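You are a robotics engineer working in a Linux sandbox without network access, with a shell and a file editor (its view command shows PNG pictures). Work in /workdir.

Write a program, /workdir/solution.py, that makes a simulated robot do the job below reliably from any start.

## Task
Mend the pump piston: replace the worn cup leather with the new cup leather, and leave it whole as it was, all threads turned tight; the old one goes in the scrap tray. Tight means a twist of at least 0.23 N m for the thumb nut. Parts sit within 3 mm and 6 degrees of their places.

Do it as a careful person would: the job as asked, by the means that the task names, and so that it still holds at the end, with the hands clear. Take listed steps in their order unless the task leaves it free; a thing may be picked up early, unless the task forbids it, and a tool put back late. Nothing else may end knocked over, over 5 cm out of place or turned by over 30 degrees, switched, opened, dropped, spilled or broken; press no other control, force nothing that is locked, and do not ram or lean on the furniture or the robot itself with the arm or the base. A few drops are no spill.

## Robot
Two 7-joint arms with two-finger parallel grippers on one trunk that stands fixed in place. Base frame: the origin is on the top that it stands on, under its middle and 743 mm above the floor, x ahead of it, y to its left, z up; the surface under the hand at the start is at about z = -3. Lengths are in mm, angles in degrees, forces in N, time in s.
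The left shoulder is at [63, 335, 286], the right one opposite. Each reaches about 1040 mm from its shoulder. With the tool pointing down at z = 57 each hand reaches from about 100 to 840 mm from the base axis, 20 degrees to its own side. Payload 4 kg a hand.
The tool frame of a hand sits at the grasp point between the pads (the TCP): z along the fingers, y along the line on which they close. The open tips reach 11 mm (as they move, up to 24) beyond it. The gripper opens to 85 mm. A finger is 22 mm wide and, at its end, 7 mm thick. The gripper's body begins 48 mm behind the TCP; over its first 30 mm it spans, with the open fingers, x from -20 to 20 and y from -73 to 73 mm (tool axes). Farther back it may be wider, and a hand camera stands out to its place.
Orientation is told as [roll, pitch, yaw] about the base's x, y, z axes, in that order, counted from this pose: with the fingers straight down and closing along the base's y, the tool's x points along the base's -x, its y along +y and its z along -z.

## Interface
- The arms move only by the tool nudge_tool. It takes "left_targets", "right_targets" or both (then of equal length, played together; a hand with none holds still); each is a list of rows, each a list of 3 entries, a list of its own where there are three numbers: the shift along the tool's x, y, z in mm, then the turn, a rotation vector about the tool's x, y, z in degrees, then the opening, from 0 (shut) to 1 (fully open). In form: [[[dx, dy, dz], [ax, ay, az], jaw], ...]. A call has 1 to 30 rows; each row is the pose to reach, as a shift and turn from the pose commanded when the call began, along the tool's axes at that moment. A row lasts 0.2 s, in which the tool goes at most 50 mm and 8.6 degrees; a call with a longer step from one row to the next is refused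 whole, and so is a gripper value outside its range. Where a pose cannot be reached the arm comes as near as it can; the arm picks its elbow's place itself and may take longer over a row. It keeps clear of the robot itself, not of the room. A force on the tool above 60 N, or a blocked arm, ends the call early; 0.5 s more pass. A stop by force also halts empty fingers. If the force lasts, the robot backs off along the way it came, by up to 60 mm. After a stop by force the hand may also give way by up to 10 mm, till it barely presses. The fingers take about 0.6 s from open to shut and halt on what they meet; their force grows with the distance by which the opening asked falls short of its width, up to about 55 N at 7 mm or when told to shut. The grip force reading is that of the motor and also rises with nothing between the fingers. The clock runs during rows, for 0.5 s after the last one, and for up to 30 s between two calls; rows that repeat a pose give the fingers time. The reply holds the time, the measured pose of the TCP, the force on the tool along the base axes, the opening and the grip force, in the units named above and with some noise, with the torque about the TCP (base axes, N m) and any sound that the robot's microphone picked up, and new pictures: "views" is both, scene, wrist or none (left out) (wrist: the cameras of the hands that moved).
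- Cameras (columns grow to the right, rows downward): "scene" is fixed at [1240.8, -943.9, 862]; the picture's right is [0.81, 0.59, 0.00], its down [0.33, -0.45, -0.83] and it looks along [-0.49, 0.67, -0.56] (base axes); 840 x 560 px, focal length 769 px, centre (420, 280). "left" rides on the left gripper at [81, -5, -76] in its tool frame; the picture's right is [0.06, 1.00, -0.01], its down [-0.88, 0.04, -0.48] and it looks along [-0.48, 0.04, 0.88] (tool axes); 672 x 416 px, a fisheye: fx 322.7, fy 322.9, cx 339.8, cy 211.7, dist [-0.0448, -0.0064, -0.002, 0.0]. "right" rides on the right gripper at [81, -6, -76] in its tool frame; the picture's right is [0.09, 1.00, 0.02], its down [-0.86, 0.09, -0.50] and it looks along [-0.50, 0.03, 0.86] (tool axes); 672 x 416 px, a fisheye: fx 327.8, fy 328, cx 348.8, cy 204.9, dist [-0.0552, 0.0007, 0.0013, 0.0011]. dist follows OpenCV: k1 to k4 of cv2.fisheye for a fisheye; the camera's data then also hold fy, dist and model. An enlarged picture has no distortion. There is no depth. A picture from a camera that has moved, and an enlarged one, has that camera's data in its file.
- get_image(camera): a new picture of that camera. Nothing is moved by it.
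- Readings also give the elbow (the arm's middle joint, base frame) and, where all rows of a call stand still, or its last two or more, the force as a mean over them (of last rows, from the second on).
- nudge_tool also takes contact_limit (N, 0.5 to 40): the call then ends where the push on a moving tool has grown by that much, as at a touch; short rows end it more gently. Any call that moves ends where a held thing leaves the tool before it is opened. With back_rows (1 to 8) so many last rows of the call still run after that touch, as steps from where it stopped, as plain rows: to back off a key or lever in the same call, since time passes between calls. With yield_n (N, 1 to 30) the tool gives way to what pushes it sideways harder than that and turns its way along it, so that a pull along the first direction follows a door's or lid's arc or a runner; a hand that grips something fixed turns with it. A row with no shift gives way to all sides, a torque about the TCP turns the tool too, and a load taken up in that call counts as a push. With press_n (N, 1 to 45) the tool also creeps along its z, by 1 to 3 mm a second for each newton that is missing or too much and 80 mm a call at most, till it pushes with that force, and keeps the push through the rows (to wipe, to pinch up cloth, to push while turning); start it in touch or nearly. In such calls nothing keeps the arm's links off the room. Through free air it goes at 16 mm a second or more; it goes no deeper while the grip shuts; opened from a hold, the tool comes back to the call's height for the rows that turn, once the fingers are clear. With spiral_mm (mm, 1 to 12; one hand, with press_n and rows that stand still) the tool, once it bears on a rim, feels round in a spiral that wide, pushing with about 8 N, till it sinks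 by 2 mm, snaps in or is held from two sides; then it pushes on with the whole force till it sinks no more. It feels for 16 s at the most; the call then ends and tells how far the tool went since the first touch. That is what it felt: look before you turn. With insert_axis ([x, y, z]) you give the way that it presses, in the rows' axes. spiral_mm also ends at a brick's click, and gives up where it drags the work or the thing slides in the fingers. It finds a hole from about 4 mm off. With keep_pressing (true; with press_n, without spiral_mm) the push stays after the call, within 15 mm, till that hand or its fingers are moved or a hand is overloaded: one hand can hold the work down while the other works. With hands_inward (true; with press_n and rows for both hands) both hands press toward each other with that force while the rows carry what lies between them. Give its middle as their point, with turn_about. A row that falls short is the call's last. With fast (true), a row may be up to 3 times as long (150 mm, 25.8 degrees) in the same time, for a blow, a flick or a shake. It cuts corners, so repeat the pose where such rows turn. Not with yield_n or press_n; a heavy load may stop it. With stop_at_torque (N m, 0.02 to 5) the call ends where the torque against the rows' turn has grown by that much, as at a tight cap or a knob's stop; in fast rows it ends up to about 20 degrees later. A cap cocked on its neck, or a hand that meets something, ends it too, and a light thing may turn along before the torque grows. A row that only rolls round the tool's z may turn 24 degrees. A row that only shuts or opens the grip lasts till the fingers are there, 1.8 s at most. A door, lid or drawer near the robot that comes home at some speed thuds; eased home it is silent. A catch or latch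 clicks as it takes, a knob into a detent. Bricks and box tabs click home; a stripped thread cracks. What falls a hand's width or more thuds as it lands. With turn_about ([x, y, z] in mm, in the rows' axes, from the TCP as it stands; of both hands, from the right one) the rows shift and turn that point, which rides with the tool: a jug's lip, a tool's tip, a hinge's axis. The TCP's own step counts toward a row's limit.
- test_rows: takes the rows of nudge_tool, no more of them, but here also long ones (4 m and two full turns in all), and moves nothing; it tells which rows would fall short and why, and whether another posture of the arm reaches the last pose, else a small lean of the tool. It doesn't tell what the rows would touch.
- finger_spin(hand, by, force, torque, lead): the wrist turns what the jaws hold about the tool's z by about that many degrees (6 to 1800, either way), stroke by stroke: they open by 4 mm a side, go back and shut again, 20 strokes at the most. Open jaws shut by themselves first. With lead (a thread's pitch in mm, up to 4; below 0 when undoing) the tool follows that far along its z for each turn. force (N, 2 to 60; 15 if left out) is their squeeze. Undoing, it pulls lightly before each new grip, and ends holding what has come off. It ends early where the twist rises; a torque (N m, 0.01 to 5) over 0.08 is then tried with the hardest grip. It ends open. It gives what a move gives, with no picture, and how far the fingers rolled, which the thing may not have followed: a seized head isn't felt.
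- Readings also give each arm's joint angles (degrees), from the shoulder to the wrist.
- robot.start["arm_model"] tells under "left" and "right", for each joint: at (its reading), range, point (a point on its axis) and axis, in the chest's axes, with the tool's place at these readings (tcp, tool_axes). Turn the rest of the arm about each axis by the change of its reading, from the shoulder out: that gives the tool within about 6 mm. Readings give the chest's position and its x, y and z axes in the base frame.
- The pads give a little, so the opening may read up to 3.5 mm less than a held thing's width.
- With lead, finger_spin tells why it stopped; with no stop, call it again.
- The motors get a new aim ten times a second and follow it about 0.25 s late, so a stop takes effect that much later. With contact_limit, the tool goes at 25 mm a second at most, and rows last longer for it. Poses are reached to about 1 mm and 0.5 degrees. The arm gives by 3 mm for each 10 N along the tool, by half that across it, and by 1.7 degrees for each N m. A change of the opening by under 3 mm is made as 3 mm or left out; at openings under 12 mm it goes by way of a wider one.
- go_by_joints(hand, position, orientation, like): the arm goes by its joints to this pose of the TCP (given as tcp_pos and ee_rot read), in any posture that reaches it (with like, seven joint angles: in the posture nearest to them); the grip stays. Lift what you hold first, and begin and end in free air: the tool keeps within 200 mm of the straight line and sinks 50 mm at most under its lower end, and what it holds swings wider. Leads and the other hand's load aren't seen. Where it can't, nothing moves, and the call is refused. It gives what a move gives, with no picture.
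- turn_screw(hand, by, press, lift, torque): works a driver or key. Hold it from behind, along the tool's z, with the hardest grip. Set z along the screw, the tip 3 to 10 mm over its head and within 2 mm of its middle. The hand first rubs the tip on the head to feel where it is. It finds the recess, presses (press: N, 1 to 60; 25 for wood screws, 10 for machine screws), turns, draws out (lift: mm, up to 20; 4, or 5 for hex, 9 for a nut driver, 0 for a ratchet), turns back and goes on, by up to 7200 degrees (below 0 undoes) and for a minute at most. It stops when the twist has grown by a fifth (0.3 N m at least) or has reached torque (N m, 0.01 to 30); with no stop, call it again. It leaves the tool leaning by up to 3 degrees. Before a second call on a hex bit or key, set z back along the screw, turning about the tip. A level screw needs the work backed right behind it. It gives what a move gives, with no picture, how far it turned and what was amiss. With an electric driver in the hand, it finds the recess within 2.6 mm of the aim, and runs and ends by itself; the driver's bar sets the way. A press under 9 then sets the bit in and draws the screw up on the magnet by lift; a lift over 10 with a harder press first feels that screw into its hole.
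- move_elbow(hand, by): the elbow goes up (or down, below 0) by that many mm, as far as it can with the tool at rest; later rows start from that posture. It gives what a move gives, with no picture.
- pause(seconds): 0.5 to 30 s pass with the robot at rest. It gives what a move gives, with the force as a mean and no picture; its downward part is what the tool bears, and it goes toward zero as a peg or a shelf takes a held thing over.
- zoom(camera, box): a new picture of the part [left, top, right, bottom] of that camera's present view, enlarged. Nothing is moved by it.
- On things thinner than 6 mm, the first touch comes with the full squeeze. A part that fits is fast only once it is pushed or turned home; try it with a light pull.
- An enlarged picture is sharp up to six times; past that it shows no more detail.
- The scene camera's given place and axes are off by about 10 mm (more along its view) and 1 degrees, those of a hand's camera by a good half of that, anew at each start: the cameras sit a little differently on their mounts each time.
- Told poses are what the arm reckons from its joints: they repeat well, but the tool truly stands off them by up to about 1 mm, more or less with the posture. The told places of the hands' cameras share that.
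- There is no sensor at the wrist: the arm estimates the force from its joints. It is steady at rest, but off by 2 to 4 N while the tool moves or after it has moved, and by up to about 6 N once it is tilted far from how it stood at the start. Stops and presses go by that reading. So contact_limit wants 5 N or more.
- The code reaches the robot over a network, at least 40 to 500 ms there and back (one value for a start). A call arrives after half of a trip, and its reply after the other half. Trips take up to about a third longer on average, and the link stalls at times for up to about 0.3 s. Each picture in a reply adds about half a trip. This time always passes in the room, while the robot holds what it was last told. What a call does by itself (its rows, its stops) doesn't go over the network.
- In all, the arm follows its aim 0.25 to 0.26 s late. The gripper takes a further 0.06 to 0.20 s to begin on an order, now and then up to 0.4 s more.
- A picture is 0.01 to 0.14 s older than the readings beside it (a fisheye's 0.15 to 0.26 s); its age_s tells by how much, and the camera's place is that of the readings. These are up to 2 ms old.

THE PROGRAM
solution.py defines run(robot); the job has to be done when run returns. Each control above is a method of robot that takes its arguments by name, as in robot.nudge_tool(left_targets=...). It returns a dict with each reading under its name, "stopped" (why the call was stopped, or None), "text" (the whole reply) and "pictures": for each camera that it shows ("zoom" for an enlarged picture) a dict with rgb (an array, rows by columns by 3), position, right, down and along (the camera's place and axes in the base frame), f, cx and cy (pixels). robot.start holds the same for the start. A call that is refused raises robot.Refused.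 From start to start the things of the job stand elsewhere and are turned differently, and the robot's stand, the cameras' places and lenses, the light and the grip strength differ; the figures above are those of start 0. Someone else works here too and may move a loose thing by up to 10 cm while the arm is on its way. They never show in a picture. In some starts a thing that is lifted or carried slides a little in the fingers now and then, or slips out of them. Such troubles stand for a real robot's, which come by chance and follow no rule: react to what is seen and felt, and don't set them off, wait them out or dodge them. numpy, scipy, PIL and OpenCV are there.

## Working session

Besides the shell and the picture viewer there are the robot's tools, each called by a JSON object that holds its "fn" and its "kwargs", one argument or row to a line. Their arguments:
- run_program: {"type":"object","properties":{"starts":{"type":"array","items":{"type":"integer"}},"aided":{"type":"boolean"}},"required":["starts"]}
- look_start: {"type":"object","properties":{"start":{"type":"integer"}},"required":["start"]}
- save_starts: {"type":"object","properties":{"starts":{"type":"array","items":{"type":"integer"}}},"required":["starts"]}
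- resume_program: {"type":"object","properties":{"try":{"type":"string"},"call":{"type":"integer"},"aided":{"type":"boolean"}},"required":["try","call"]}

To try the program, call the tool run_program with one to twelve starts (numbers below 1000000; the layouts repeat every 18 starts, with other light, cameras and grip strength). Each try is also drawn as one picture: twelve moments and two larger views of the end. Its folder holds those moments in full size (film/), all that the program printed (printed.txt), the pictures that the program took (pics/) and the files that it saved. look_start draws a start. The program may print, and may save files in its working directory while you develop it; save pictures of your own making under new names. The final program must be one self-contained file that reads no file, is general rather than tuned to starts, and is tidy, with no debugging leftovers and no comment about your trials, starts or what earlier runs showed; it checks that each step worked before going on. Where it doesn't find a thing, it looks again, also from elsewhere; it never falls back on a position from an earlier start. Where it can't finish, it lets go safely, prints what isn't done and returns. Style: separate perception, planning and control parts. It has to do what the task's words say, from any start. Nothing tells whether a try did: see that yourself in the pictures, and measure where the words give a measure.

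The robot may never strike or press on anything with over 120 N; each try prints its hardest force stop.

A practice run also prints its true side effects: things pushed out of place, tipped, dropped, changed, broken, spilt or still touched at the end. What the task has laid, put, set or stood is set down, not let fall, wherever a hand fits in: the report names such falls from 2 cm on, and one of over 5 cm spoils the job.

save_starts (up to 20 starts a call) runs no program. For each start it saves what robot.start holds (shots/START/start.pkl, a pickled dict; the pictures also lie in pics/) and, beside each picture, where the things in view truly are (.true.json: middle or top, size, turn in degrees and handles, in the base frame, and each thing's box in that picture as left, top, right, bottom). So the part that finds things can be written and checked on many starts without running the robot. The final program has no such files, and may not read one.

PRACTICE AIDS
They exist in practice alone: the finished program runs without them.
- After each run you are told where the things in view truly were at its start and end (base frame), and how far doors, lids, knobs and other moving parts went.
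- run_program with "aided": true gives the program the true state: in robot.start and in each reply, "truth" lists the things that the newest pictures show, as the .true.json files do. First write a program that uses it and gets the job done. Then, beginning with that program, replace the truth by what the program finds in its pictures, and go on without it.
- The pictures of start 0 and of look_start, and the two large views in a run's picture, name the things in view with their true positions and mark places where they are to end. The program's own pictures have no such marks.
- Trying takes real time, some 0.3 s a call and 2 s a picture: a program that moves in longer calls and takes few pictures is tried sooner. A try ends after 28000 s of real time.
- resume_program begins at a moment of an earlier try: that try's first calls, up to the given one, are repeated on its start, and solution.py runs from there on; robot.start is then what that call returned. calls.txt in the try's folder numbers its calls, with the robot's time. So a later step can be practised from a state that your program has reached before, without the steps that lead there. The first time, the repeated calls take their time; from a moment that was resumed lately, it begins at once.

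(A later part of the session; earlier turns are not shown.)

```bash
cd /workdir && cat dev/src/12_parts.py dev/src/14_table.py
```

```text
@dataclass(frozen=True, eq=False)
class Part:
    """A part of the piston at scale 1."""
    name: str
    tubes: tuple
    seat: float                    # height of its foot over the table when it is on the rod
    hue: tuple
    width: float                   # where it is gripped
    pinch: float                   # height over its foot at which it is gripped
    tilt: float = 0.0              # of the tool, so that the palm passes the rod
    spread: float = 16.0           # how far over its width the fingers open
    squeeze: float = FULL_OPENING  # how far under its width the fingers are told to go
    side: float = 90.0             # the lean of its axis when it lies on its side
    either_way: bool = False       # whether it may end with either face up

    def solid(self, foot, scale, axis=UP):
        return Solid(scale * np.array(self.tubes), foot, axis)

    def shows_as(self, view, solid):
        return clearness(view, solid) > 0.45 and self.likeness(hue_of(view, solid)) > 0.4

    def likeness(self, hues):
        """How well hues fit the part, from 0 to 1."""
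        return np.nan_to_num(np.exp(-(np.linalg.norm(hues - self.hue, axis=-1) / 0.55) ** 4))


WORN = Part("worn cup leather", ((24.7, 27.3, 0, 16.4), (5.4, 23.6, 0, 3.9), (23, 25.5, 0.3, 3.6)),
            26.8, (0.08, -0.07), 55, 9, tilt=40, spread=22, squeeze=8, either_way=True)
NEW = replace(WORN, name="new cup leather", hue=(0.4, -0.55), either_way=False)
FOLLOWER = Part("brass follower", ((5.4, 22.5, 0, 5.8), (5.4, 13.45, 5.8, 23)), 30.5, (0.25, -0.7), 27, 19,
                spread=11, side=118)
RUBBER = Part("valve rubber", ((5.6, 17.25, 0, 7.7),), 53.5, (0.75, 0.0), 34.5, 7, squeeze=5, either_way=True)
WEIGHT = Part("valve weight", ((5.7, 12.4, 0, 12.3),), 61.3, (0.1, -0.05), 25, 7.5, either_way=True)
CAGE = Part("valve cage", ((19.3, 22.5, 0, 5.5), (5.5, 22.5, 45, 49), (5.5, 10.5, 49, 58.9)),
            36.3, (-0.11, -0.15), 21, 55.5)
NUT = Part("thumb nut", ((5.3, 15.35, 4.4, 14.3), (5.3, 8.0, 0, 4.4)), 95.2, (0.25, -0.7), 31, 8)
STACK = (FOLLOWER, RUBBER, WEIGHT, CAGE, NUT)


@dataclass(frozen=True, eq=False)
class Piston:
    """Where the rod's axis meets the table, the piston's scale, and how far the nut is from tight."""
    foot: np.ndarray
    scale: float = 1.03
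    slack: float = 1.0

    @property
    def table(self):
        return self.foot[2]

    @property
    def rod(self):
        return Solid(self.scale * np.array([(0, 4.8, 26.8, 109.5)]), self.foot, UP)

    @property
    def stand(self):
        return Solid(self.scale * np.array([(0, 23, 0, 26.8)]), self.foot, UP)

    @property
    def top(self):
        return self.rod.at(self.rod.height)

    def seated(self, part):
        return part.solid(self.foot + UP * (self.scale * part.seat + self.slack * (part is NUT)), self.scale)

    def outside(self):
        """What shows of the whole piston, as one solid: nut, cage roof and the leather's wall."""
        tubes = [np.add(part.tubes[k], [0, 0, part.seat, part.seat]) for part, k in ((NUT, 0), (CAGE, 1), (WORN, 0))]
        return Solid(self.scale * np.array(tubes), self.foot, UP)


def part_in(view, part, guess, reach, rise, lean=0.01):
    """A part's solid where an enlarged picture shows it near a guess, or None."""
    solid = located(view, guess, reach, rise, lean)
    return solid if part.shows_as(view, solid) else None


def surely_upright(view, part, solid):
    """Whether a picture shows a part clearly as upright, and more clearly than as upside down."""
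    flipped = fitted([view], replace(solid, axis=-UP).resting(solid.foot), 2)
    return clearness(view, solid) > max(0.7, 0 if part.either_way else clearness(view, flipped) + 0.05)


def levelled(part, solid):
    """A measured solid, made exactly level if it nearly is, and face up if either face will do."""
    axis = solid.axis * (-1 if part.either_way and solid.axis[2] < 0 else 1)
    turned = replace(solid, axis=np.sign(axis[2]) * UP if abs(axis[2]) > 0.99 else axis)
    return turned.moved(solid.middle - turned.middle)


@dataclass(frozen=True)
class Sighting:
    """How clearly a part showed, in what pose, and in which view."""
    evidence: float = 0.0
    solid: Solid = None
    view: View = None


def fallen_part_in(views, part, guess, spots, others):
    """The best sighting of a part that rests anyhow near one of some spots; it counts less on other parts."""
    solid = lying(views, guess, part.side, spots, 24)
    likeness = min(1, 1.2 * max(part.likeness(hue_of(view, solid)) for view in views))
    alone = all(np.linalg.norm(solid.middle - other.middle) > 0.5 * (solid.radius + other.radius) for other in others)
    return Sighting(evidence(views, solid, 0.3) * likeness * (1 if alone else 0.7), levelled(part, solid), views[0])


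def bars_wave(view, cage):
    """A complex number whose angle is four times the bearing of each of an upright cage's four bars."""
    angles = bearing(view.eye - cage.foot) + np.arange(-45, 45)
    wall = np.array([[cage.at(share * cage.height) + 0.94 * cage.radius * level(angle)
                      for share in np.linspace(0.25, 0.55, 8)] for angle in angles])
    unlike = np.linalg.norm(hue(view.lookup(view.tones, wall)) - hue_of(view, cage), axis=2).mean(1)
    bar = unlike < 0.65 * unlike.min() + 0.35 * np.median(unlike)
    return np.exp(4j * np.radians(angles[bar])).mean()


def piston_colours(view, piston):
    """How well the nut's brass stands out from the cage's green, from 0 to 1."""
    nut = piston.seated(NUT)
    contrast = np.subtract(NUT.hue, CAGE.hue)
    seen = hue_of(view, nut) - hue_of(view.past(nut), piston.seated(CAGE))
    return float(np.clip(np.nan_to_num(2 * seen @ contrast / (contrast @ contrast)), 0, 1))


def likely_pistons(view, guess, reach):
    """Places within reach of a guess where a picture may show the piston, the best first."""
    view = view.coarsened(guess.top, 1.0)
    shifts, scores = scanned(view, guess.outside(), reach)
    found = [(scores[k], replace(guess, foot=guess.foot + shifts[k])) for k in best_apart(shifts, scores, 12, 30)]
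    return [piston for _, piston in sorted(found, key=lambda one: -one[0] * (0.5 + piston_colours(view, one[1])))]


def piston_in(view, guess, reach):
    """The piston as one enlarged picture shows it, or None."""
    for piston in likely_pistons(view, guess, reach)[:2]:
        outside = located(view, piston.outside(), 6, 30, lean=1.0)
        piston = replace(piston, foot=outside.at(outside.height) - UP * outside.height)
        if clearness(view, outside) > 0.5 and piston_colours(view, piston) > 0.5:
            return piston
    return None


def calibrated(sightings, finely=True):
    """The hand camera's mounting error and the piston, from pairs of a view and the piston in it."""
    spread = np.array([4, 4, 8, 0.5, 0.5, 0.5, 50, 50, 50, 0.06, 2])
    first = np.r_[np.zeros(6), sightings[-1][1].foot, Piston.scale, Piston.slack]

    def misses(x):
        rows = [(x - first) / spread]
        for view, seen in sightings:
            true_view, sight = view.corrected(x[:6]), (seen.top - view.eye) @ view.axes / seen.scale
            miss = (Piston(x[6:9], x[9]).top - true_view.eye) @ true_view.axes - sight * x[9]
            rows.append((miss - 0.85 * unit(sight) * (miss @ unit(sight))) / (0.003 * np.linalg.norm(sight)))
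        return np.concatenate(rows)

    def pairs(x):
        piston = Piston(x[6:9], x[9], x[10])
        nut, under = piston.seated(NUT), replace(piston.outside(), tubes=piston.outside().tubes[1:])
        views = [view.corrected(x[:6]) for view, _ in sightings]
        return [(view.past(piston.rod), nut) for view in views] + [(view.past(nut, piston.rod), under) for view in views]

    x = least_squares(misses, first).x
    if finely:
        x = adjusted(pairs, x, spread)
    return x[:6], Piston(x[6:9], x[9], x[10])


TALLEST = 300.0  # taken for the height of whatever no view has seen past
TRAY_FLOOR, TRAY_RIM = 4.0, 26.0
PLATE = np.array([130.0, 80.0, 10.0])  # under the piston, at scale 1
JAWS = np.array([64.0, 44.0, 22.0])    # that hold it on the plate


def level_grid(centre, reach, step):
    """Points on the level of a centre, as rows by columns by 3."""
    x, y = np.meshgrid(span(reach, step), span(reach, step))
    return centre + np.dstack([x, y, 0 * x])


def round_about(view, piston):
    """Points on the table round the piston that a view shows."""
    points = np.array([piston.foot + radius * level(angle) for radius in range(100, 300, 10) for angle in range(0, 360, 4)])
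    return points[view.shows(points)]


def hue_off_table(view, piston):
    """Per pixel, how its hue differs from the table's."""
    hues = hue(cv2.GaussianBlur(view.tones, (0, 0), 1.0))
    return hues - np.median(view.lookup(hues, round_about(view, piston)), axis=0)


def bare_table(view, piston):
    """The pixels of a wide view that show the bare table top."""
    steep = np.linalg.norm(ndimage.gaussian_gradient_magnitude(view.tones, 0.7, axes=(0, 1)), axis=2) > 0.085
    alike = np.linalg.norm(hue_off_table(view, piston) / [0.06, 0.13], axis=2) < 1
    patches, _ = ndimage.label(ndimage.binary_opening(alike & ~steep, iterations=3))
    counts = np.bincount(view.lookup(patches, round_about(view, piston)))
    large = np.flatnonzero(counts[1:] > 0.08 * counts.sum()) + 1
    return ndimage.binary_dilation(np.isin(patches, large))


@dataclass(frozen=True, eq=False)
class Oblong:
    """A plate or tray: the middle of its floor, its sides, the first side's bearing, and its rim over the floor."""
    p: np.ndarray
    size: np.ndarray
    heading: float
    rim: float = 0.0

    def inset(self, points):
        """How far inside the outline the points lie."""
        local = (points - self.p) @ np.column_stack([level(self.heading), level(self.heading + 90)])
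        return (self.size / 2 - np.abs(local)).min(-1)


def tray_in(view, piston):
    """The tray as a blue-grey oblong that a wide view shows whole, or None."""
    grid = level_grid(piston.foot, 520, 2.0)
    blue = hue_off_table(view, piston) @ [-1, 1]
    foot, rim = (view.lookup(blue, grid + z * UP) for z in (0, TRAY_RIM))
    found = []
    for least in np.arange(0.1, 0.8, 0.08):
        mask = ndimage.binary_fill_holes(foot > least) & ndimage.binary_fill_holes(rim > least)
        mask = cv2.morphologyEx(np.uint8(mask), cv2.MORPH_OPEN, cv2.getStructuringElement(cv2.MORPH_ELLIPSE, (9, 9)))
        for contour in cv2.findContours(mask, cv2.RETR_EXTERNAL, cv2.CHAIN_APPROX_NONE)[0]:
            middle, sides, heading = cv2.minAreaRect(contour)
            tray = Oblong(grid[0, 0] + at_height(np.multiply(middle, 2), TRAY_FLOOR), np.multiply(sides, 2),
                          heading, TRAY_RIM - TRAY_FLOOR)
            if 80 < tray.size.min() < 130 and 100 < tray.size.max() < 165:
                full, inset = cv2.contourArea(contour) / np.prod(sides), tray.inset(grid)
                shade = np.median(foot[inset > 0])
                if full > 0.86 and shade > 0.22 and view.shows(grid[inset > -4] + TRAY_RIM * UP).all():
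                    found.append((shade + full - abs(least / shade - 0.3), tray))
    return max(found, key=lambda one: one[0], default=(0, None))[1]


class Bench:
    """What is known of the table: the piston, the tray, the parts' places, and how high the rest may be."""

    def __init__(self, piston, views):
        self.piston, self.tray = piston, None
        self.places = {part: piston.seated(part) for part in (WORN, *STACK)}
        self.grid = level_grid(piston.foot, 520, 10.0)
        self.heights = np.full(self.grid.shape[:2], TALLEST)
        for view in views:
            self.take_in(view)
        size, jaws = piston.scale * PLATE, piston.scale * JAWS
        plates = [Oblong(piston.foot + size * UP, size[:2], heading) for heading in range(0, 180, 2)]
        self.plate = max(plates, key=lambda plate: np.mean(self.heights[plate.inset(self.grid) > -4] > 0))
        self.jaws = Oblong(piston.foot + jaws * UP, jaws[:2], self.plate.heading)
        self.heights[self.plate.inset(self.grid) > -30] = 0

    def away_from(self, p):
        return np.linalg.norm((self.grid - p)[..., :2], axis=2)

    def take_in(self, view):
        """Lower the heights to where a wide view sees the table past them, and note the tray."""
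        bare = np.pad(bare_table(view, self.piston)[1:-1, 1:-1], 1)
        for z in np.arange(0, TALLEST, 10.0):
            self.heights[view.lookup(bare, self.grid + z * UP) & (self.heights > z)] = z
        tray = tray_in(view, self.piston)
        if tray:
            self.tray = tray
            self.heights[tray.inset(self.grid) > -15] = 0

    def place(self, part, solid):
        self.places[part] = solid
        self.heights[self.away_from(solid.middle) < solid.radius + 13 + solid.height / 2 * (solid.lean > 30)] = 0

    def on_rod(self, part):
        return part in self.places and apart(self.places[part].middle, self.piston.foot) < 8

    def is_seated(self, part):
        return self.on_rod(part) and abs(self.places[part].foot[2] - self.piston.seated(part).foot[2]) < 4

    def in_tray(self, solid):
        return self.tray.inset(solid.middle) > solid.radius - 5

    def in_the_open(self, solid, share=0.6):
        """Whether there is a share of bare table round a solid, unlike round a picture on the leaflet."""
        return np.mean(self.heights[np.abs(self.away_from(solid.middle) - solid.radius - 25) < 10] < 45) > share

    def floors(self, p, reach):
        """The point at each height at which something within reach of it may rest."""
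        raised = [at_height(p, floor.p[2]) for floor in (self.plate, self.tray) if floor.inset(p) > -reach]
        return [at_height(p, self.piston.table), *raised]

    def changed_spots(self, pairs, part):
        """Where a part may have come to lie, the likeliest first; each pair is two wide views from one place."""
        grid = level_grid(self.piston.foot + 10 * UP, 480, 3.0)
        points = grid.reshape(-1, 3)
        known = [replace(solid, tubes=np.array([(0, solid.radius + 5, -3, solid.height + 4)]))
                 for solid in (self.piston.outside(), *self.places.values())]
        changes = []
        for before, now in pairs:
            tones = now.lookup(now.tones, grid)
            change = tones - before.lookup(before.tones, grid)
            change = np.linalg.norm(change - ndimage.median_filter(change, (25, 25, 1)), axis=2).clip(0, 0.5)
            change *= (before.shows(points) & now.past(*known).shows(points)).reshape(change.shape)
            change *= part.likeness(hue(tones)) * (1 - 0.6 * now.lookup(bare_table(now, self.piston), grid))
            changes.append(ndimage.gaussian_filter(ndimage.grey_opening(change, 3), 3))
        scores = np.average(np.sort(changes, axis=0)[-2:], axis=0, weights=[3, 1]).ravel()
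        return [points[k] for k in best_apart(points, scores, 10, 45)
                if scores[k] > 0.03 and self.in_the_open(part.solid(points[k], 1.0), 0.3)]

    def likely_places(self, view, part):
        """Where a wide view may show a part on the table, the best first."""
        solid = part.solid(self.piston.foot, self.piston.scale)
        shifts, scores = scanned(view, solid, 420)
        for taken in [self.piston.rod, *self.places.values()]:
            scores[np.linalg.norm((solid.foot + shifts - taken.foot)[:, :2], axis=1) < 30] = 0
        found = [(scores[k], solid.moved(shifts[k])) for k in best_apart(shifts, scores, 12, 20)]
        found = [(score * part.likeness(hue_of(view, solid)), solid) for score, solid in found if self.in_the_open(solid)]
        return [solid for score, solid in sorted(found, key=lambda one: -one[0]) if score > 0.25]
```

```bash
cd /workdir && sed -n '104,140p;325,450p' runs/025_start19/printed.txt | cut -c1-220; ls runs/025_start19
```

```text
#> bring valve cage call 107 cpu 17
#> grip valve cage call 107 cpu 17
  nudge_ 244.4 302 r [497.6, -113.2, 196.5] [0.3, 0.2, -150.1] F [0.11, 1.04, 0.88] T 0.19 w 38.1 0.1 j [1, 36, -42, 87, 26, 67, -18]  
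  nudge_ 245.8 303 r [497.9, -112.5, 130.3] [0.3, 0.1, -150.1] F [0.2, -0.5, 2.9] T 0.16 w 38.1 0.1 j [3, 41, -39, 92, 29, 57, -21]  
  nudge_ 247.6 305 r [498.2, -112.9, 105.1] [-0.2, 0.0, -150.1] F [0.1, 0.5, 3.5] T 0.22 w 38.1 0.0 j [3, 43, -38, 93, 31, 54, -22]  
  nudge_ 249.1 309 r [498.2, -112.8, 105.3] [-0.2, 0.0, -150.1] F [0.28, 0.74, 3.55] T 0.23 w 21.6 58.2 j [3, 43, -38, 93, 31, 54, -22]  
  nudge_ 252.3 314 r [498.1, -112.8, 196.2] [-0.2, 0.0, -150.1] F [0.1, -1.5, -2.3] T 0.15 w 21.6 57.4 j [1, 36, -42, 86, 25, 67, -17]  
#> park valve cage call 112 cpu 18
  nudge_ 256.1 319 r [326.3, -82.6, 92.5] [-0.2, 0.0, -150.1] F [-0.25, -0.09, -1.56] T 0.07 w 21.6 57.7 j [15, 32, -38, 118, 32, 39, -44]  
  nudge_ 257.5 321 r [326.6, -82.9, 73.6] [-0.2, 0.0, -150.1] F [-0.7, -0.9, 0.7] T 0.15 w 21.6 57.6 j [17, 35, -36, 120, 34, 36, -46]  
  nudge_ 259.4 323 r [327.2, -82.8, 67.4] [0.3, 0.2, -150.1] F [0.5, -2.0, 3.5] T 0.08 w 21.6 57.6 j [18, 35, -34, 120, 35, 35, -47] stopped in row 6 (right hand): the force on the tool changed by as much as was asked; t
  nudge_ 260.6 324 r [327.1, -82.8, 67.4] [0.3, 0.2, -150.1] F [0.52, -1.9, 2.69] T 0.09 w 36.1 0.2 j [18, 35, -34, 120, 35, 35, -47]  
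  nudge_ 261.8 325 r [326.8, -82.6, 103.2] [0.3, 0.2, -150.1] F [-0.2, -0.7, 1.0] T 0.22 w 36.1 0.0 j [15, 31, -39, 118, 30, 41, -43]  
#> bring valve weight call 117 cpu 18
#> grip valve weight call 117 cpu 18
  move_e 263.6 327 r [326.7, -83.0, 102.3] [0.3, 0.1, -150.1] F [-0.9, -0.1, 2.9] T 0.1 w 36.1 0.1 j [29, 27, -18, 118, 14, 37, -27]  ['right hand out of reach, approached as far as the arm can: row 1']
  nudge_ 266.8 330 r [497.8, -112.6, 145.7] [-0.2, -0.1, -149.6] F [1.12, -1.42, 1.15] T 0.07 w 42.0 0.1 j [15, 35, -18, 91, 12, 56, -6]  
  nudge_ 267.9 330 r [498.8, -112.2, 106.6] [-0.2, -0.1, -149.6] F [-0.9, -0.6, 0.3] T 0.03 w 42.0 0.1 j [16, 38, -17, 94, 13, 50, -7]  
  nudge_ 269.9 332 r [498.5, -112.2, 81.7] [-0.2, -0.1, -150.1] F [0.0, -1.6, 3.2] T 0.11 w 42.0 0.1 j [16, 41, -16, 95, 14, 47, -8]  
  nudge_ 271.4 336 r [498.4, -112.0, 81.6] [-0.3, -0.1, -150.1] F [-0.17, -1.47, 3.4] T 0.11 w 25.5 57.4 j [16, 41, -16, 95, 14, 47, -8]  
  nudge_ 272.9 340 r [498.5, -112.2, 104.3] [-0.3, 0.0, -150.2] F [-0.8, -1.1, 0.0] T 0.11 w 9.7 57.5 j [16, 38, -16, 94, 13, 50, -7] stopped in row 5 (right hand): the held thing left the tool; the commanded pose is now
#! valve weight: the valve weight slipped out of the fingers
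#> free_hands  call 123 cpu 18
  nudge_ 274.4 341 r [498.6, -112.2, 104.3] [-0.2, 0.0, -150.2] F [-0.75, -0.59, 0.3] T -0.01 w 30.4 0.0 j [16, 38, -16, 94, 13, 50, -7]  
  nudge_ 275.8 342 r [498.0, -112.5, 149.9] [-0.3, 0.0, -150.2] F [-0.4, -1.2, 1.0] T 0.14 w 30.4 0.0 j [15, 35, -17, 91, 12, 56, -6]  
#> find valve weight call 125 cpu 18
#> seen_on_rod valve weight call 125 cpu 18
  nudge_ 277.8 344 r [498.4, -112.9, 149.8] [-0.3, -0.1, -153.8] F [-0.59, -0.71, 1.72] T -0.06 w 50.4 0.1 j [16, 35, -16, 91, 11, 56, -9]  
#  part_in valve weight OK [-0.2  0.   0.4] clear 0.87 hue 0.27 -0.12 lean 0
#< seen_on_rod valve weight True [ 498.1 -113.    55.4] err [ 0.1  0.  -0.2] yaw -6.0 tilt 0/0 [-0.2  0.   0.4]
#> grip valve weight call 127 cpu 18
  nudge_ 281.1 348 r [497.8, -112.9, 146.4] [-0.1, 0.1, 169.8] F [-1.39, -1.43, 1.91] T 0.28 w 41.6 0.0 j [22, 34, -6, 92, 4, 55, -40]  
  nudge_ 282.2 348 r [498.2, -113.1, 106.9] [0.0, 0.1, 169.8] F [-0.3, 0.2, 2.4] T 0.2 w 41.6 0.0 j [22, 37, -6, 94, 5, 49, -40]  
  nudge_ 284.0 350 r [498.2, -112.9, 81.9] [0.0, 0.1, 169.8] F [-1.1, 0.1, 2.8] T 0.22 w 41.6 0.1 j [23, 39, -6, 96, 5, 45, -41]  
  nudge_ 285.5 354 r [498.3, -112.9, 82.1] [-0.1, 0.1, 169.8] F [-1.08, 0.1, 2.89] T 0.23 w 26.0 57.2 j [23, 39, -6, 96, 5, 45, -41]  
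  nudge_ 288.1 358 r [498.4, -112.5, 147.3] [-0.1, 0.1, 169.8] F [-0.4, -2.9, -1.4] T 0.01 w 26.0 57.9 j [22, 34, -6, 92, 4, 55, -40]  
#> park valve weight call 132 cpu 19
  nudge_ 639.5 764 r [498.1, -113.2, 150.0] [0.3, 0.2, -153.9] F [0.13, -1.08, 1.29] T 0.08 w 50.4 0.1 j [28, 33, 2, 92, -1, 55, 1]  
#  part_in valve weight OK [ 0.4 -0.1 -0. ] clear 0.91 hue 0.27 -0.12 lean 0
#< seen_on_rod valve weight True [ 498.6 -113.    55. ] err [-0.4 -0.  -0.6] yaw 83.0 tilt 0/0 [ 0.4 -0.1 -0. ]
#> bring valve cage call 274 cpu 43
#> find valve cage call 274 cpu 43
#> look_at valve cage call 274 cpu 43
  nudge_ 643.3 769 r [330.7, -79.5, 111.9] [0.0, 0.1, -140.1] F [0.3, -0.41, 2.17] T 0.27 w 37.6 0.0 j [40, 25, -3, 117, 2, 38, -5]  
#  part_in valve cage OK [-0.4 -0.2  0.3] clear 0.74 hue -0.11 -0.18 lean 0
#< look_at valve cage ev 1.00 guess [327.4 -83. ] [327.  -83.2  21.9] err [-0.  -0.2 -0.1] yaw -6.0 tilt 0/0
#> grip valve cage call 276 cpu 43
  nudge_ 648.6 774 r [326.9, -83.1, 103.0] [0.0, -0.1, -50.0] F [-0.15, -1.14, 0.47] T 0.17 w 37.6 0.1 j [23, 28, -26, 118, 20, 38, 67]  
  nudge_ 649.4 775 r [327.3, -82.9, 92.2] [0.0, -0.1, -50.0] F [-0.7, -0.7, 1.9] T 0.19 w 37.2 0.0 j [24, 29, -26, 119, 21, 36, 66]  
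  nudge_ 651.2 776 r [326.7, -83.3, 67.9] [0.0, -0.1, -50.0] F [0.6, -0.7, 2.7] T 0.28 w 37.6 0.1 j [26, 32, -23, 120, 24, 32, 64]  
  nudge_ 652.7 778 r [326.8, -83.2, 68.1] [0.0, -0.1, -50.0] F [0.7, -0.63, 2.89] T 0.31 w 21.1 57.1 j [26, 32, -23, 120, 24, 32, 64]  
  nudge_ 654.3 780 r [327.3, -82.8, 92.7] [0.0, -0.1, -50.0] F [-0.9, 0.4, -1.3] T 0.17 w 21.1 57.7 j [24, 29, -26, 119, 21, 36, 66]  
#> thread valve cage call 281 cpu 43
  nudge_ 660.1 789 r [498.4, -113.4, 196.7] [-0.1, -0.2, 173.8] F [-0.82, -1.8, -1.34] T 0.21 w 21.1 58.4 j [32, 30, 9, 88, -5, 63, -28]  
#> check_load valve cage call 282 cpu 44
#  part_in valve cage OK [ 0.3 -0.3 -0.4] clear 0.68 hue -0.13 -0.20 lean 0
#< load valve cage seen-exp [ 0.3 -0.3 -0.4] exp-true err [-0.8 -0.3  0.5] yaw -142.0 tilt 0/0
  nudge_ 661.6 793 r [498.1, -112.8, 185.9] [-0.1, -0.2, 173.3] F [-0.8, -1.9, -0.7] T 0.22 w 21.1 57.7 j [32, 31, 9, 88, -5, 61, -28]  
  nudge_ 666.9 803 r [498.6, -112.2, 105.8] [0.2, 0.0, 173.3] F [-0.4, -0.6, 2.5] T 0.26 w 21.1 57.3 j [32, 37, 9, 94, -7, 49, -27] stopped in row 22 (right hand): the force on the tool changed by as much as was asked; t
  nudge_ 668.2 806 r [498.6, -112.2, 105.7] [0.2, 0.0, 173.3] F [-0.24, -0.55, 2.19] T 0.25 w 37.6 0.0 j [32, 37, 9, 94, -7, 49, -27]  
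  nudge_ 670.2 808 r [498.2, -112.8, 198.1] [0.1, 0.0, 173.3] F [0.0, 0.4, 0.7] T 0.12 w 37.6 0.0 j [33, 30, 10, 88, -5, 63, -28]  
#> seen_on_rod valve cage call 287 cpu 44
  nudge_ 673.6 811 r [498.6, -113.3, 150.0] [0.3, 0.1, -154.0] F [0.03, -1.39, 0.36] T 0.16 w 49.5 0.1 j [27, 33, 2, 92, -1, 55, 0]  
#  part_in valve cage OK [0.5 0.3 0.1] clear 0.80 hue -0.11 -0.17 lean 0
#< seen_on_rod valve cage True [ 498.7 -112.7   29.3] err [-0.3  0.3 -0.2] yaw -142.0 tilt 0/0 [0.5 0.3 0.1]
#> bring thumb nut call 289 cpu 44
#> find thumb nut call 289 cpu 44
#> look_at thumb nut call 289 cpu 44
  nudge_ 677.4 815 r [512.5, -1.7, 65.6] [0.1, -0.2, -170.1] F [1.26, 0.91, 0.78] T 0.25 w 49.5 0.1 j [38, 48, 5, 80, -4, 52, -23]  
#  part_in thumb nut OK [-0.9 -0.   0.3] clear 0.71 hue 0.23 -0.85 lean 0
#< look_at thumb nut ev 1.00 guess [518.5  -0.8] [517.5  -0.9  -1. ] err [0.5 0.1 0. ] yaw -84.0 tilt 0/0
#> grip thumb nut call 291 cpu 45
  nudge_ 681.8 820 r [517.4, -0.8, 53.0] [-0.1, 0.0, 120.0] F [0.88, -0.92, 0.81] T 0.31 w 49.5 0.0 j [48, 50, 22, 80, -21, 53, -80]  
  nudge_ 682.6 821 r [518.0, -1.2, 43.0] [-0.2, 0.1, 120.0] F [-0.3, -1.3, 0.5] T 0.23 w 49.5 0.0 j [48, 52, 23, 81, -23, 52, -79]  
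  nudge_ 684.5 822 r [517.6, -0.7, 18.0] [-0.1, 0.0, 120.0] F [0.2, -0.7, 3.2] T 0.19 w 49.5 0.0 j [48, 54, 22, 81, -24, 50, -78]  
  nudge_ 685.9 824 r [517.6, -0.6, 18.2] [-0.1, 0.0, 120.0] F [0.17, -0.65, 2.98] T 0.19 w 31.7 57.6 j [48, 54, 22, 81, -24, 50, -78]  
  nudge_ 687.6 826 r [517.7, -1.6, 42.6] [-0.1, 0.1, 120.0] F [-0.8, -0.5, 1.3] T 0.08 w 31.7 57.9 j [48, 51, 23, 81, -23, 52, -79]  
#> screw_on thumb nut call 296 cpu 45
  nudge_ 689.4 828 r [514.4, -37.3, 102.2] [-0.3, 0.3, 147.9] F [0.8, -0.2, 1.5] T 0.2 w 0.0 45.8 j [43, 43, 17, 84, -14, 55, -54] stopped in row 6 (right hand): the held thing left the tool; the commanded pose is now th
#! thumb nut: the thumb nut slipped out of the fingers
#> free_hands  call 297 cpu 45
  nudge_ 690.9 829 r [514.3, -37.6, 102.3] [-0.2, 0.2, 148.0] F [0.34, 0.35, 1.9] T 0.21 w 29.9 0.1 j [42, 43, 17, 84, -14, 55, -54]  
#> find thumb nut call 298 cpu 45
#> seen_on_rod thumb nut call 298 cpu 45
  nudge_ 694.5 832 r [498.4, -114.3, 149.0] [0.1, 0.0, -153.6] F [-0.39, 0.64, 1.15] T 0.13 w 49.9 0.0 j [28, 33, 2, 92, -2, 55, 2]  
#  part_in thumb nut NO [-1.4 -0.3 -9.1] clear 0.24 hue -0.12 -0.16 lean 0
  nudge_ 699.2 837 r [498.0, -113.5, 149.4] [0.2, 0.0, -63.9] F [-0.2, -1.0, -0.6] T 0.14 w 49.9 0.1 j [12, 35, -22, 91, 15, 56, 77]  
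#  part_in thumb nut NO [-0.6  2.1 -1. ] clear 0.14 hue -0.07 -0.10 lean 0
#< seen_on_rod thumb nut False False False False
  move_e 701.3 841 r [497.9, -113.5, 149.2] [0.1, 0.0, -63.4] F [0.0, 0.2, -1.6] T 0.16 w 49.9 0.1 j [21, 34, -7, 91, 5, 55, 86]  ['right hand out of reach, approached as far as the arm can: row 1']
  nudge_ 708.1 846 r [479.3, -188.0, 370.1] [0.0, -0.1, 147.2] F [0.1, -0.5, 1.9] T 0.29 w 84.7 0.0 j [32, 18, 20, 74, -6, 89, -46]  
  nudge_ 711.6 849 r [464.8, -223.0, 369.9] [0.1, 0.1, 69.4] F [-0.57, -0.45, 1.78] T 0.07 w 84.7 0.1 j [41, 16, 36, 79, -9, 88, -116]  
  move_e 712.8 851 r [464.8, -223.0, 370.0] [0.1, 0.1, 69.4] F [-0.6, -0.4, 1.8] T 0.09 w 84.7 0.1 j [41, 16, 36, 79, -9, 88, -116]  ['right hand out of reach, approached as far as the arm can: row 1']
  nudge_ 717.3 854 r [591.2, -165.2, 370.0] [0.0, -0.1, 159.4] F [0.43, -0.97, 1.4] T 0.05 w 84.7 0.0 j [23, 36, 16, 45, -10, 100, -33]  
  nudge_ 722.0 858 r [533.2, -37.9, 370.6] [0.2, -0.1, -110.7] F [-0.07, 0.2, 2.57] T 0.07 w 84.7 0.1 j [30, 36, -3, 45, 2, 100, 37]  
  nudge_ 726.8 862 r [406.3, -96.8, 369.8] [0.2, 0.0, -20.5] F [1.3, -0.9, 0.95] T 0.27 w 84.7 0.1 j [18, 16, -22, 78, 6, 87, 120]  
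#> look_at thumb nut call 313 cpu 57
  move_e 737.7 881 r [406.4, -96.8, 369.8] [0.2, 0.0, -20.5] F [1.1, -0.8, 0.8] T 0.27 w 84.7 0.1 j [18, 16, -22, 78, 6, 87, 120]  ['right hand out of reach, approached as far as the arm can: row 1']
  nudge_ 744.4 885 r [525.3, -17.3, 95.6] [0.1, -0.2, -140.0] F [-1.07, -0.86, -0.07] T -0.03 w 48.0 0.0 j [35, 46, 2, 78, -2, 56, 7]  
  nudge_ 749.2 890 r [524.2, -29.4, 96.6] [0.1, -0.1, 129.7] F [-0.31, 1.18, 1.18] T 0.24 w 48.0 0.0 j [47, 46, 26, 81, -22, 58, -67]  
#< look_at thumb nut ev 0.77 guess [519.2 -23. ] [515.5 -21.4  -1.2] err [ 0.5 -0.4 -0.2] yaw -54.0 tilt 0/0
#> grip thumb nut call 318 cpu 61
  move_e 754.4 898 r [524.4, -29.8, 96.4] [0.1, -0.1, 129.7] F [-1.7, 0.9, 1.0] T 0.14 w 48.0 0.1 j [44, 45, 20, 81, -17, 57, -70]  ['right hand out of reach, approached as far as the arm can: row 1']
  nudge_ 756.7 900 r [515.9, -21.5, 53.3] [0.0, 0.2, 120.1] F [-0.31, 1.2, 1.1] T 0.14 w 48.0 0.0 j [46, 49, 21, 83, -20, 51, -78]  
  nudge_ 757.5 900 r [515.7, -22.0, 42.6] [0.0, 0.2, 120.1] F [-1.4, 1.1, 1.4] T 0.28 w 48.0 0.1 j [46, 50, 21, 84, -21, 50, -78]  
  nudge_ 759.4 902 r [515.0, -21.3, 18.0] [0.0, 0.2, 120.2] F [0.0, -0.1, 2.0] T -0.03 w 48.0 0.1 j [46, 52, 20, 84, -22, 47, -78]  
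  nudge_ 760.6 903 r [515.0, -21.2, 18.2] [0.0, 0.2, 120.2] F [0.04, -0.25, 2.13] T 0.0 w 31.7 57.3 j [46, 52, 20, 84, -22, 47, -78]  
  nudge_ 762.2 905 r [515.8, -21.2, 43.1] [-0.1, 0.2, 120.2] F [-0.7, -0.4, 0.5] T 0.06 w 31.7 57.7 j [46, 50, 21, 84, -21, 50, -78]  
#> screw_on thumb nut call 324 cpu 61
  nudge_ 766.4 910 r [497.5, -113.3, 146.4] [0.1, 0.4, -150.0] F [1.52, -0.51, -0.23] T 0.15 w 31.7 58.0 j [26, 33, -1, 92, 0, 54, 3]  
#> check_load thumb nut call 325 cpu 61
#  part_in thumb nut OK [-0.1 -0.1 -0.2] clear 0.74 hue 0.24 -0.85 lean 0
#< load thumb nut seen-exp [-0.1 -0.1 -0.2] exp-true err [-0.  -0.1  0. ] yaw 36.0 tilt 0/0
  nudge_ 767.9 913 r [498.2, -113.0, 136.8] [-0.3, -0.2, -150.0] F [0.1, -1.2, -0.9] T 0.28 w 31.7 57.6 j [26, 34, -1, 92, 0, 54, 4]  
  nudge_ 768.9 914 r [498.0, -113.1, 136.8] [0.1, 0.5, -150.0] F [0.3, -1.0, -1.1] T 0.31 w 31.7 57.9 j [26, 34, -1, 93, 1, 53, 3]  
  nudge_ 771.1 916 r [497.8, -112.8, 127.1] [0.0, 0.4, -150.0] F [-0.3, -1.1, 0.8] T 0.3 w 31.7 57.5 j [26, 35, -1, 94, 1, 51, 3] stopped in row 7 (right hand): the force on the tool changed by as much as was asked; the 
  nudge_ 773.5 919 r [498.1, -112.6, 126.7] [-0.1, -0.3, 86.1] F [0.3, 2.3, 3.2] T 0.16 w 31.7 57.9 j [63, 49, 64, 95, -47, 68, -80]  
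  nudge_ 774.7 921 r [497.9, -113.1, 125.9] [-0.3, -0.1, 86.4] F [0.49, -0.02, 2.87] T 0.14 w 41.6 0.1 j [63, 49, 64, 95, -47, 67, -80]  
  nudge_ 777.0 922 r [498.8, -114.4, 125.9] [0.2, 0.0, -142.5] F [1.2, -2.2, 0.6] T 0.24 w 41.6 0.0 j [4, 41, -36, 92, 28, 56, -12]  
  nudge_ 779.2 924 r [498.0, -113.8, 125.9] [0.2, 0.0, -33.3] F [0.3, 0.4, 0.6] T 0.01 w 41.6 0.1 j [-11, 60, -75, 92, 59, 76, 74]  
  nudge_ 780.6 925 r [498.2, -112.8, 125.8] [0.2, 0.0, -33.5] F [0.62, 0.9, 0.93] T -0.01 w 31.7 58.0 j [-11, 60, -75, 92, 59, 76, 74]  
  nudge_ 783.4 929 r [497.4, -112.9, 125.1] [0.0, 0.2, -164.8] F [1.1, 0.7, 1.8] T -0.12 w 31.7 57.9 j [41, 36, 23, 94, -16, 53, 3]  
  nudge_ 786.7 933 r [498.4, -112.3, 124.9] [0.0, -0.3, 86.4] F [1.6, 0.7, 1.4] T 0.35 w 31.7 57.6 j [65, 54, 73, 95, -54, 73, -75]  
  nudge_ 788.1 935 r [498.0, -112.5, 124.7] [-0.1, -0.1, 86.2] F [0.77, -0.42, 0.92] T 0.33 w 41.6 0.0 j [65, 54, 73, 95, -54, 73, -75]  
  nudge_ 790.5 936 r [497.9, -113.4, 124.8] [0.0, 0.0, -142.8] F [1.7, -0.2, 1.2] T 0.08 w 41.6 0.1 j [10, 38, -27, 92, 20, 54, -6]  
  nudge_ 792.6 938 r [498.1, -113.5, 125.2] [0.1, -0.2, -33.6] F [1.7, 1.1, 1.9] T 0.2 w 41.6 0.0 j [-12, 63, -80, 92, 63, 80, 71]  
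  nudge_ 794.0 940 r [498.4, -113.2, 124.6] [0.2, -0.1, -33.6] F [2.66, 1.78, 1.92] T 0.19 w 31.7 57.5 j [-12, 63, -80, 92, 63, 80, 71]  
  nudge_ 796.3 943 r [497.4, -112.9, 123.9] [0.0, 0.0, -164.8] F [0.0, -1.9, 3.2] T 0.18 w 31.7 57.8 j [37, 36, 17, 94, -12, 52, 0]  
  nudge_ 798.5 946 r [498.2, -112.0, 123.2] [-0.1, -0.1, 86.1] F [0.6, 0.3, 0.3] T 0.19 w 31.7 57.7 j [64, 51, 68, 95, -50, 70, -78]  
  nudge_ 799.9 947 r [497.5, -112.9, 123.5] [-0.1, -0.1, 86.2] F [0.21, -0.82, -0.13] T 0.18 w 41.6 0.1 j [64, 51, 68, 95, -50, 70, -78]  
  nudge_ 802.3 949 r [498.6, -113.2, 124.3] [0.0, -0.1, -142.8] F [-0.6, -0.5, 1.6] T 0.04 w 41.6 0.1 j [7, 40, -32, 92, 24, 55, -10]  
  nudge_ 804.5 950 r [498.3, -113.6, 123.4] [0.1, 0.0, -33.4] F [0.8, -1.6, 0.3] T 0.24 w 41.6 0.2 j [-10, 56, -70, 92, 55, 72, 76]  
  nudge_ 806.0 952 r [498.3, -112.8, 123.1] [0.1, 0.0, -33.5] F [1.63, -0.88, 0.56] T 0.21 w 31.7 58.1 j [-10, 56, -70, 92, 55, 72, 76]  
  nudge_ 808.3 955 r [497.7, -112.9, 122.5] [-0.1, 0.2, -164.6] F [-1.1, -0.9, 1.3] T 0.2 w 31.7 57.8 j [44, 37, 28, 94, -21, 54, 7]  
  nudge_ 810.5 958 r [498.1, -112.5, 122.1] [-0.1, -0.3, 86.4] F [3.5, -0.1, 1.1] T 0.25 w 31.7 57.6 j [67, 60, 82, 95, -61, 80, -70]  
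  nudge_ 811.7 960 r [497.5, -113.3, 122.2] [-0.1, -0.3, 86.4] F [2.54, 0.09, 0.39] T 0.26 w 41.6 0.0 j [67, 60, 82, 95, -61, 80, -70]  
  nudge_ 813.9 961 r [497.8, -113.3, 123.0] [0.2, -0.1, -142.8] F [-0.2, -0.3, 0.7] T 0.38 w 41.6 0.2 j [17, 36, -15, 93, 11, 52, 1]  
  nudge_ 816.1 963 r [498.2, -113.1, 122.7] [0.2, -0.2, -33.7] F [1.6, -1.1, 0.8] T 0.12 w 41.6 0.1 j [-9, 54, -66, 92, 52, 69, 78]  
  nudge_ 817.4 964 r [498.0, -112.9, 122.4] [0.2, -0.1, -33.8] F [1.4, -0.93, 0.79] T 0.17 w 31.7 57.8 j [-9, 54, -66, 92, 52, 69, 78]  
  nudge_ 819.6 967 r [497.6, -112.7, 121.9] [0.1, 0.2, -164.8] F [1.6, -0.4, 2.3] T 0.12 w 31.7 57.9 j [47, 38, 34, 95, -25, 55, 10]  
  nudge_ 821.8 969 r [498.1, -112.1, 121.4] [0.0, -0.2, 86.4] F [1.6, -0.9, 2.6] T 0.13 w 31.7 57.8 j [65, 54, 72, 95, -54, 73, -75]  
  nudge_ 823.0 970 r [497.7, -113.1, 121.6] [0.0, -0.2, 86.4] F [0.17, -1.13, 1.49] T 0.17 w 41.6 0.2 j [65, 54, 72, 95, -54, 73, -75]  
  nudge_ 825.5 972 r [498.0, -113.4, 121.8] [0.0, 0.0, -142.6] F [-0.6, -1.0, 0.5] T 0.22 w 41.6 0.0 j [9, 39, -27, 93, 21, 54, -6]  
  nudge_ 827.6 974 r [498.1, -113.4, 121.6] [0.3, 0.1, -33.5] F [-1.3, 0.7, -0.3] T 0.17 w 41.6 0.1 j [-12, 63, -80, 92, 63, 80, 71]  
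  nudge_ 829.0 975 r [498.2, -112.8, 121.1] [0.2, 0.1, -33.7] F [-0.21, 2.34, -0.76] T 0.07 w 31.7 58.1 j [-12, 63, -80, 92, 63, 80, 71]  
  nudge_ 831.3 979 r [497.8, -112.8, 120.4] [-0.1, 0.1, -164.8] F [0.6, -1.7, 1.2] T 0.04 w 31.7 57.6 j [37, 36, 16, 94, -12, 52, 0]  
  nudge_ 833.5 982 r [498.1, -112.6, 120.0] [-0.2, -0.2, 86.1] F [2.2, -0.2, 2.4] T 0.12 w 31.7 57.5 j [64, 51, 68, 95, -51, 69, -78]  
  nudge_ 834.7 983 r [497.5, -113.3, 120.0] [0.1, 0.2, 86.1] F [0.87, -0.48, 1.27] T 0.14 w 41.1 0.0 j [64, 51, 68, 95, -50, 70, -78]  
  nudge_ 836.9 984 r [498.3, -113.6, 120.2] [0.0, 0.1, -142.7] F [-1.2, -0.7, 0.3] T 0.32 w 41.1 0.0 j [6, 40, -32, 93, 25, 54, -10]  
  nudge_ 839.1 986 r [497.5, -113.3, 120.5] [0.0, 0.0, -33.7] F [0.5, -0.6, 0.2] T -0.02 w 41.1 0.1 j [-10, 57, -70, 92, 56, 72, 76]  
  nudge_ 840.6 987 r [497.8, -112.5, 120.3] [0.0, 0.0, -33.8] F [1.48, 0.63, -0.01] T 0.12 w 31.7 56.7 j [-10, 57, -70, 92, 56, 72, 75]  
  finger 909.0 1054 r [498.5, -112.5, 116.6] [0.1, 0.0, 15.8] F [0.04, 0.99, 2.33] T 0.07 w 47.5 0.0 j [52, 41, 42, 95, -31, 57, -164]  ['fingers rolled: 1030.0', 'strokes: 6']
  finger 935.4 1098 r [497.9, -112.5, 115.9] [0.0, 0.1, 139.1] F [0.27, -0.1, 0.82] T 0.05 w 47.3 0.2 j [32, 36, 9, 94, -7, 50, -61] the twist at the wrist rose to the torque asked for ['fingers rolled: 100.0', 'strokes:
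  nudge_ 936.6 1099 r [497.9, -112.4, 115.9] [0.0, 0.1, 139.1] F [0.26, -0.12, 0.81] T 0.04 w 64.0 0.0 j [32, 36, 9, 94, -7, 50, -61]  
  nudge_ 937.9 1100 r [497.7, -112.3, 151.4] [-0.1, 0.1, 139.1] F [0.3, -0.4, -0.4] T 0.03 w 64.0 0.1 j [33, 33, 10, 92, -6, 56, -62]  
#> seen_on_rod thumb nut call 368 cpu 61
  nudge_ 941.6 1103 r [498.2, -112.8, 150.0] [0.1, 0.0, -153.8] F [0.1, -0.9, 1.13] T 0.11 w 64.0 0.0 j [21, 34, -8, 91, 5, 56, -4]  
#  part_in thumb nut OK [ 0.   0.5 -1.2] clear 0.84 hue 0.22 -0.84 lean 0
#< seen_on_rod thumb nut True [ 498.3 -112.5   90.8] err [0.3 0.5 0.2] yaw 93.0 tilt 0/0 [ 0.   0.5 -1.2]
#! The piston is mended.
#> free_hands  call 370 cpu 62
  nudge_ 948.0 1109 r [494.5, -446.3, 370.5] [-0.2, 0.1, 165.0] F [-0.47, 0.09, 0.21] T 0.29 w 64.0 0.0 j [-10, 19, 7, 72, -2, 89, 2]  
                                                                                                                                                                                                                            
calls.txt
film
film.png
meta.pkl
pics
printed.txt
replies.pkl
solution.py
```

```bash
cd /workdir && for r in runs/025_start*; do echo $r $(grep -A3 "#< survey" $r/printed.txt | tr '\n' ' ' | sed -E 's/.*rim=22.0\) ([-0-9.]+).*/\1/') $(grep "#< look_at valve cage" $r/printed.txt | sed -E 's/.*yaw/yaw/' | tr '\n' ' ') $(grep "#< seen_on_rod valve cage" $r/printed.txt | sed -E 's/.*yaw/yaw/'); done; cat dev/rp.py; cat dev/off.py
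```

```text
runs/025_start18 40.56164134428684 yaw -6.0 tilt 0/0 yaw -97.0 tilt 0/0 [-0.5 0.5 -0.3]
runs/025_start19 40.03685230728996 yaw -6.0 tilt 0/0 yaw -142.0 tilt 0/0 [0.5 0.3 0.1]
runs/025_start20 -37.757012505854675 yaw 6.0 tilt 0/0 yaw -82.0 tilt 0/0 [0.7 0.7 0.1]
runs/025_start21 40.38848578130113 yaw -5.0 tilt 0/0 yaw 85.0 tilt 0/0 [ 0.1 -0.3 -0.3]
runs/025_start22 -43.081852775570574 yaw 1.0 tilt 0/0 yaw 2.0 tilt 0/0 [ 0.3 0.1 -0.4]
runs/025_start23 -44.41864278794901 yaw 1.0 tilt 0/0 yaw -90.0 tilt 0/0 [-0.3 -0. 0.1]
runs/025_start24 -38.843262537257885 yaw 5.0 tilt 0/0 yaw 95.0 tilt 0/0 [ 0.3 0.4 -0.2]
runs/025_start26 -43.09604426067134 yaw 1.0 tilt 0/0 yaw -89.0 tilt 0/0 [ 0. 0.1 -0.4]
runs/025_start27 -40.17513249705249 yaw 4.0 tilt 0/0 yaw 94.0 tilt 0/0 [ 0.2 -0.4 -0.8]
runs/025_start29 -39.116357637599755 yaw 6.0 tilt 0/0 yaw -84.0 tilt 0/0 [-0.4 0.3 -0.6]
runs/025_start30 -39.28288015464164 yaw 4.0 tilt 0/0 yaw 94.0 tilt 0/0 [ 0. -0.3 0. ]
runs/025_start31 -43.88459447878949 yaw 91.0 tilt 0/0 yaw 91.0 tilt 0/0 [-0.4 0.3 -0.6]
# exec after setting RUN: gives replay(RUN,upto) with the code of that run
exec(open('/workdir/dev/off.py').read())
import re,io,contextlib,os
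_p=f'/workdir/runs/{RUN}/solution.py'
exec(open(_p if os.path.exists(_p) else f'/workdir/dev/sols/{RUN[:3]}.py').read())
np.set_printoptions(precision=2,suppress=True,linewidth=200)
Replay.tag=''
def callof(run,pat,k=0,after='#DROP'):
    return int(re.findall(pat+r'.* call (\d+)',open(f'/workdir/runs/{run}/printed.txt').read().split(after)[-1])[k])
_replay=replay
def replay(run,upto=10**9):
    for l in ('_dropped','_rng'):
        if l in globals(): globals()[l].clear()
    with contextlib.redirect_stdout(io.StringIO()) as o: M=_replay(run,upto)
    if 'diverged' in o.getvalue(): print(o.getvalue()[-200:])
    return M
import glob,pickle,sys,time
exec(''.join(open(f).read() for f in sorted(glob.glob('/workdir/dev/src/*.py'))))
np.set_printoptions(precision=2,suppress=True,linewidth=200)
def load(run):
    m=pickle.load(open(f'/workdir/runs/{run}/meta.pkl','rb')); f=sorted(glob.glob(f'/workdir/runs/{run}/pics/*.png'),key=lambda x:int(x.split('/')[-1].split('_')[0]))[3:]
    for x,p in zip(m,f):
        x['file']=p; x['T']={t['name']:t for t in (x['truth'] or [])[::-1]}
    return m
def view(x):
    pic=dict(x['pic'],rgb=cv2.imread(x['file'])[...,::-1].copy()); s=x['cam']; r=x['read']
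    hand=None if s=='scene' else (np.array(r[s+'_tcp_pos']),Rotation.from_euler('xyz',r[s+'_ee_rot'],degrees=True).as_matrix()@TOOL_DOWN,r[s+'_width'])
    return View.of(pic,hand)
def draw(v,*solids,k=1,im=None):
    if im is None: im=cv2.resize(v.picture['rgb'][...,::-1].copy(),None,fx=k,fy=k,interpolation=cv2.INTER_CUBIC)
    for s in solids:
        p,n,_=shown_outline(v,s,1.5)
        for q in v.project(p): cv2.circle(im,tuple(np.int32(((q+.5)*k-.5)*16)),12,(255,255,0),-1,cv2.LINE_AA,4)
    return im
def mont(ims,cols,w,out='/tmp/m.png'):
    ims=[cv2.resize(i,(w,int(i.shape[0]*w/i.shape[1])),interpolation=cv2.INTER_AREA) for i in ims]; h=max(i.shape[0] for i in ims)
    M=np.zeros((h*((len(ims)-1)//cols+1),w*cols,3),np.uint8)
    for k,i in enumerate(ims): M[k//cols*h:k//cols*h+i.shape[0],k%cols*w:k%cols*w+w]=i
    cv2.imwrite(out,M)
import json
def shot(n):
    st=pickle.load(open(f'/workdir/shots/{n}/start.pkl','rb')); T={}
    for f in glob.glob(f'/workdir/shots/{n}/**/*.true.json',recursive=True):
        j=json.load(open(f))
        for t in (j if isinstance(j,list) else j['things']): T.setdefault(t['name'],{}).update(t)
    V={c:View.of(p,None if c=='scene' else (np.array(st[c+'_tcp_pos']),Rotation.from_euler('xyz',st[c+'_ee_rot'],degrees=True).as_matrix()@TOOL_DOWN,85.)) for c,p in st['pictures'].items()}
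    return st,V,T
SHOTS=list(range(20))+[31,49,67,85]

class End(BaseException): pass
class Replay:
    class Refused(Exception): pass
    def __init__(s,run,upto=10**9):
        s.R=[]; s.n=0; s.upto=upto; f=open(f'/workdir/runs/{run}/replies.pkl','rb'); s.T={}
        while True:
            try: s.R.append(pickle.load(f))
            except EOFError: break
        files=sorted(glob.glob(f'/workdir/runs/{run}/pics/*.png'),key=lambda x:int(x.split('/')[-1].split('_')[0]))
        for _,r in s.R:
            for c,p in r['pictures'].items():
                p['file']=next(x for x in files if c in x.split('/')[-1] or c=='zoom'); files.remove(p['file'])
        s.start=s.get(0)
    def get(s,k):
        r=s.R[k][1]
        for t in r.get('truth') or []: s.T.setdefault(t['name'],{}).update(t)
        if 'refused' in r: raise s.Refused(r['refused'])
        return dict(r,pictures={c:dict(p,rgb=cv2.imread(p['file'])[...,::-1].copy()) for c,p in r['pictures'].items()})
    def __getattr__(s,name):
        def f(**kw):
            s.n+=1
            if s.n>s.upto or s.n>=len(s.R): raise End()
            if s.R[s.n][0]!=name: print('diverged at',s.n,name,s.R[s.n][0]); raise End()
            return s.get(s.n)
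        return f
def replay(run,upto=10**9):
    M=Mender(Replay(run,upto))
    try: M.mend()
    except End: pass
    return M
def hmap(h,foot,marks=()):
    im=cv2.applyColorMap(np.uint8(np.sqrt(h/300)*255),cv2.COLORMAP_JET); im=cv2.resize(im,None,fx=6,fy=6,interpolation=cv2.INTER_NEAREST)
    for p,r in marks: cv2.circle(im,tuple(np.int32((np.array(p[:2])-foot[:2]+525)*.6)),int(r*.6),(255,255,255),1)
    return im[::-1].copy()
```

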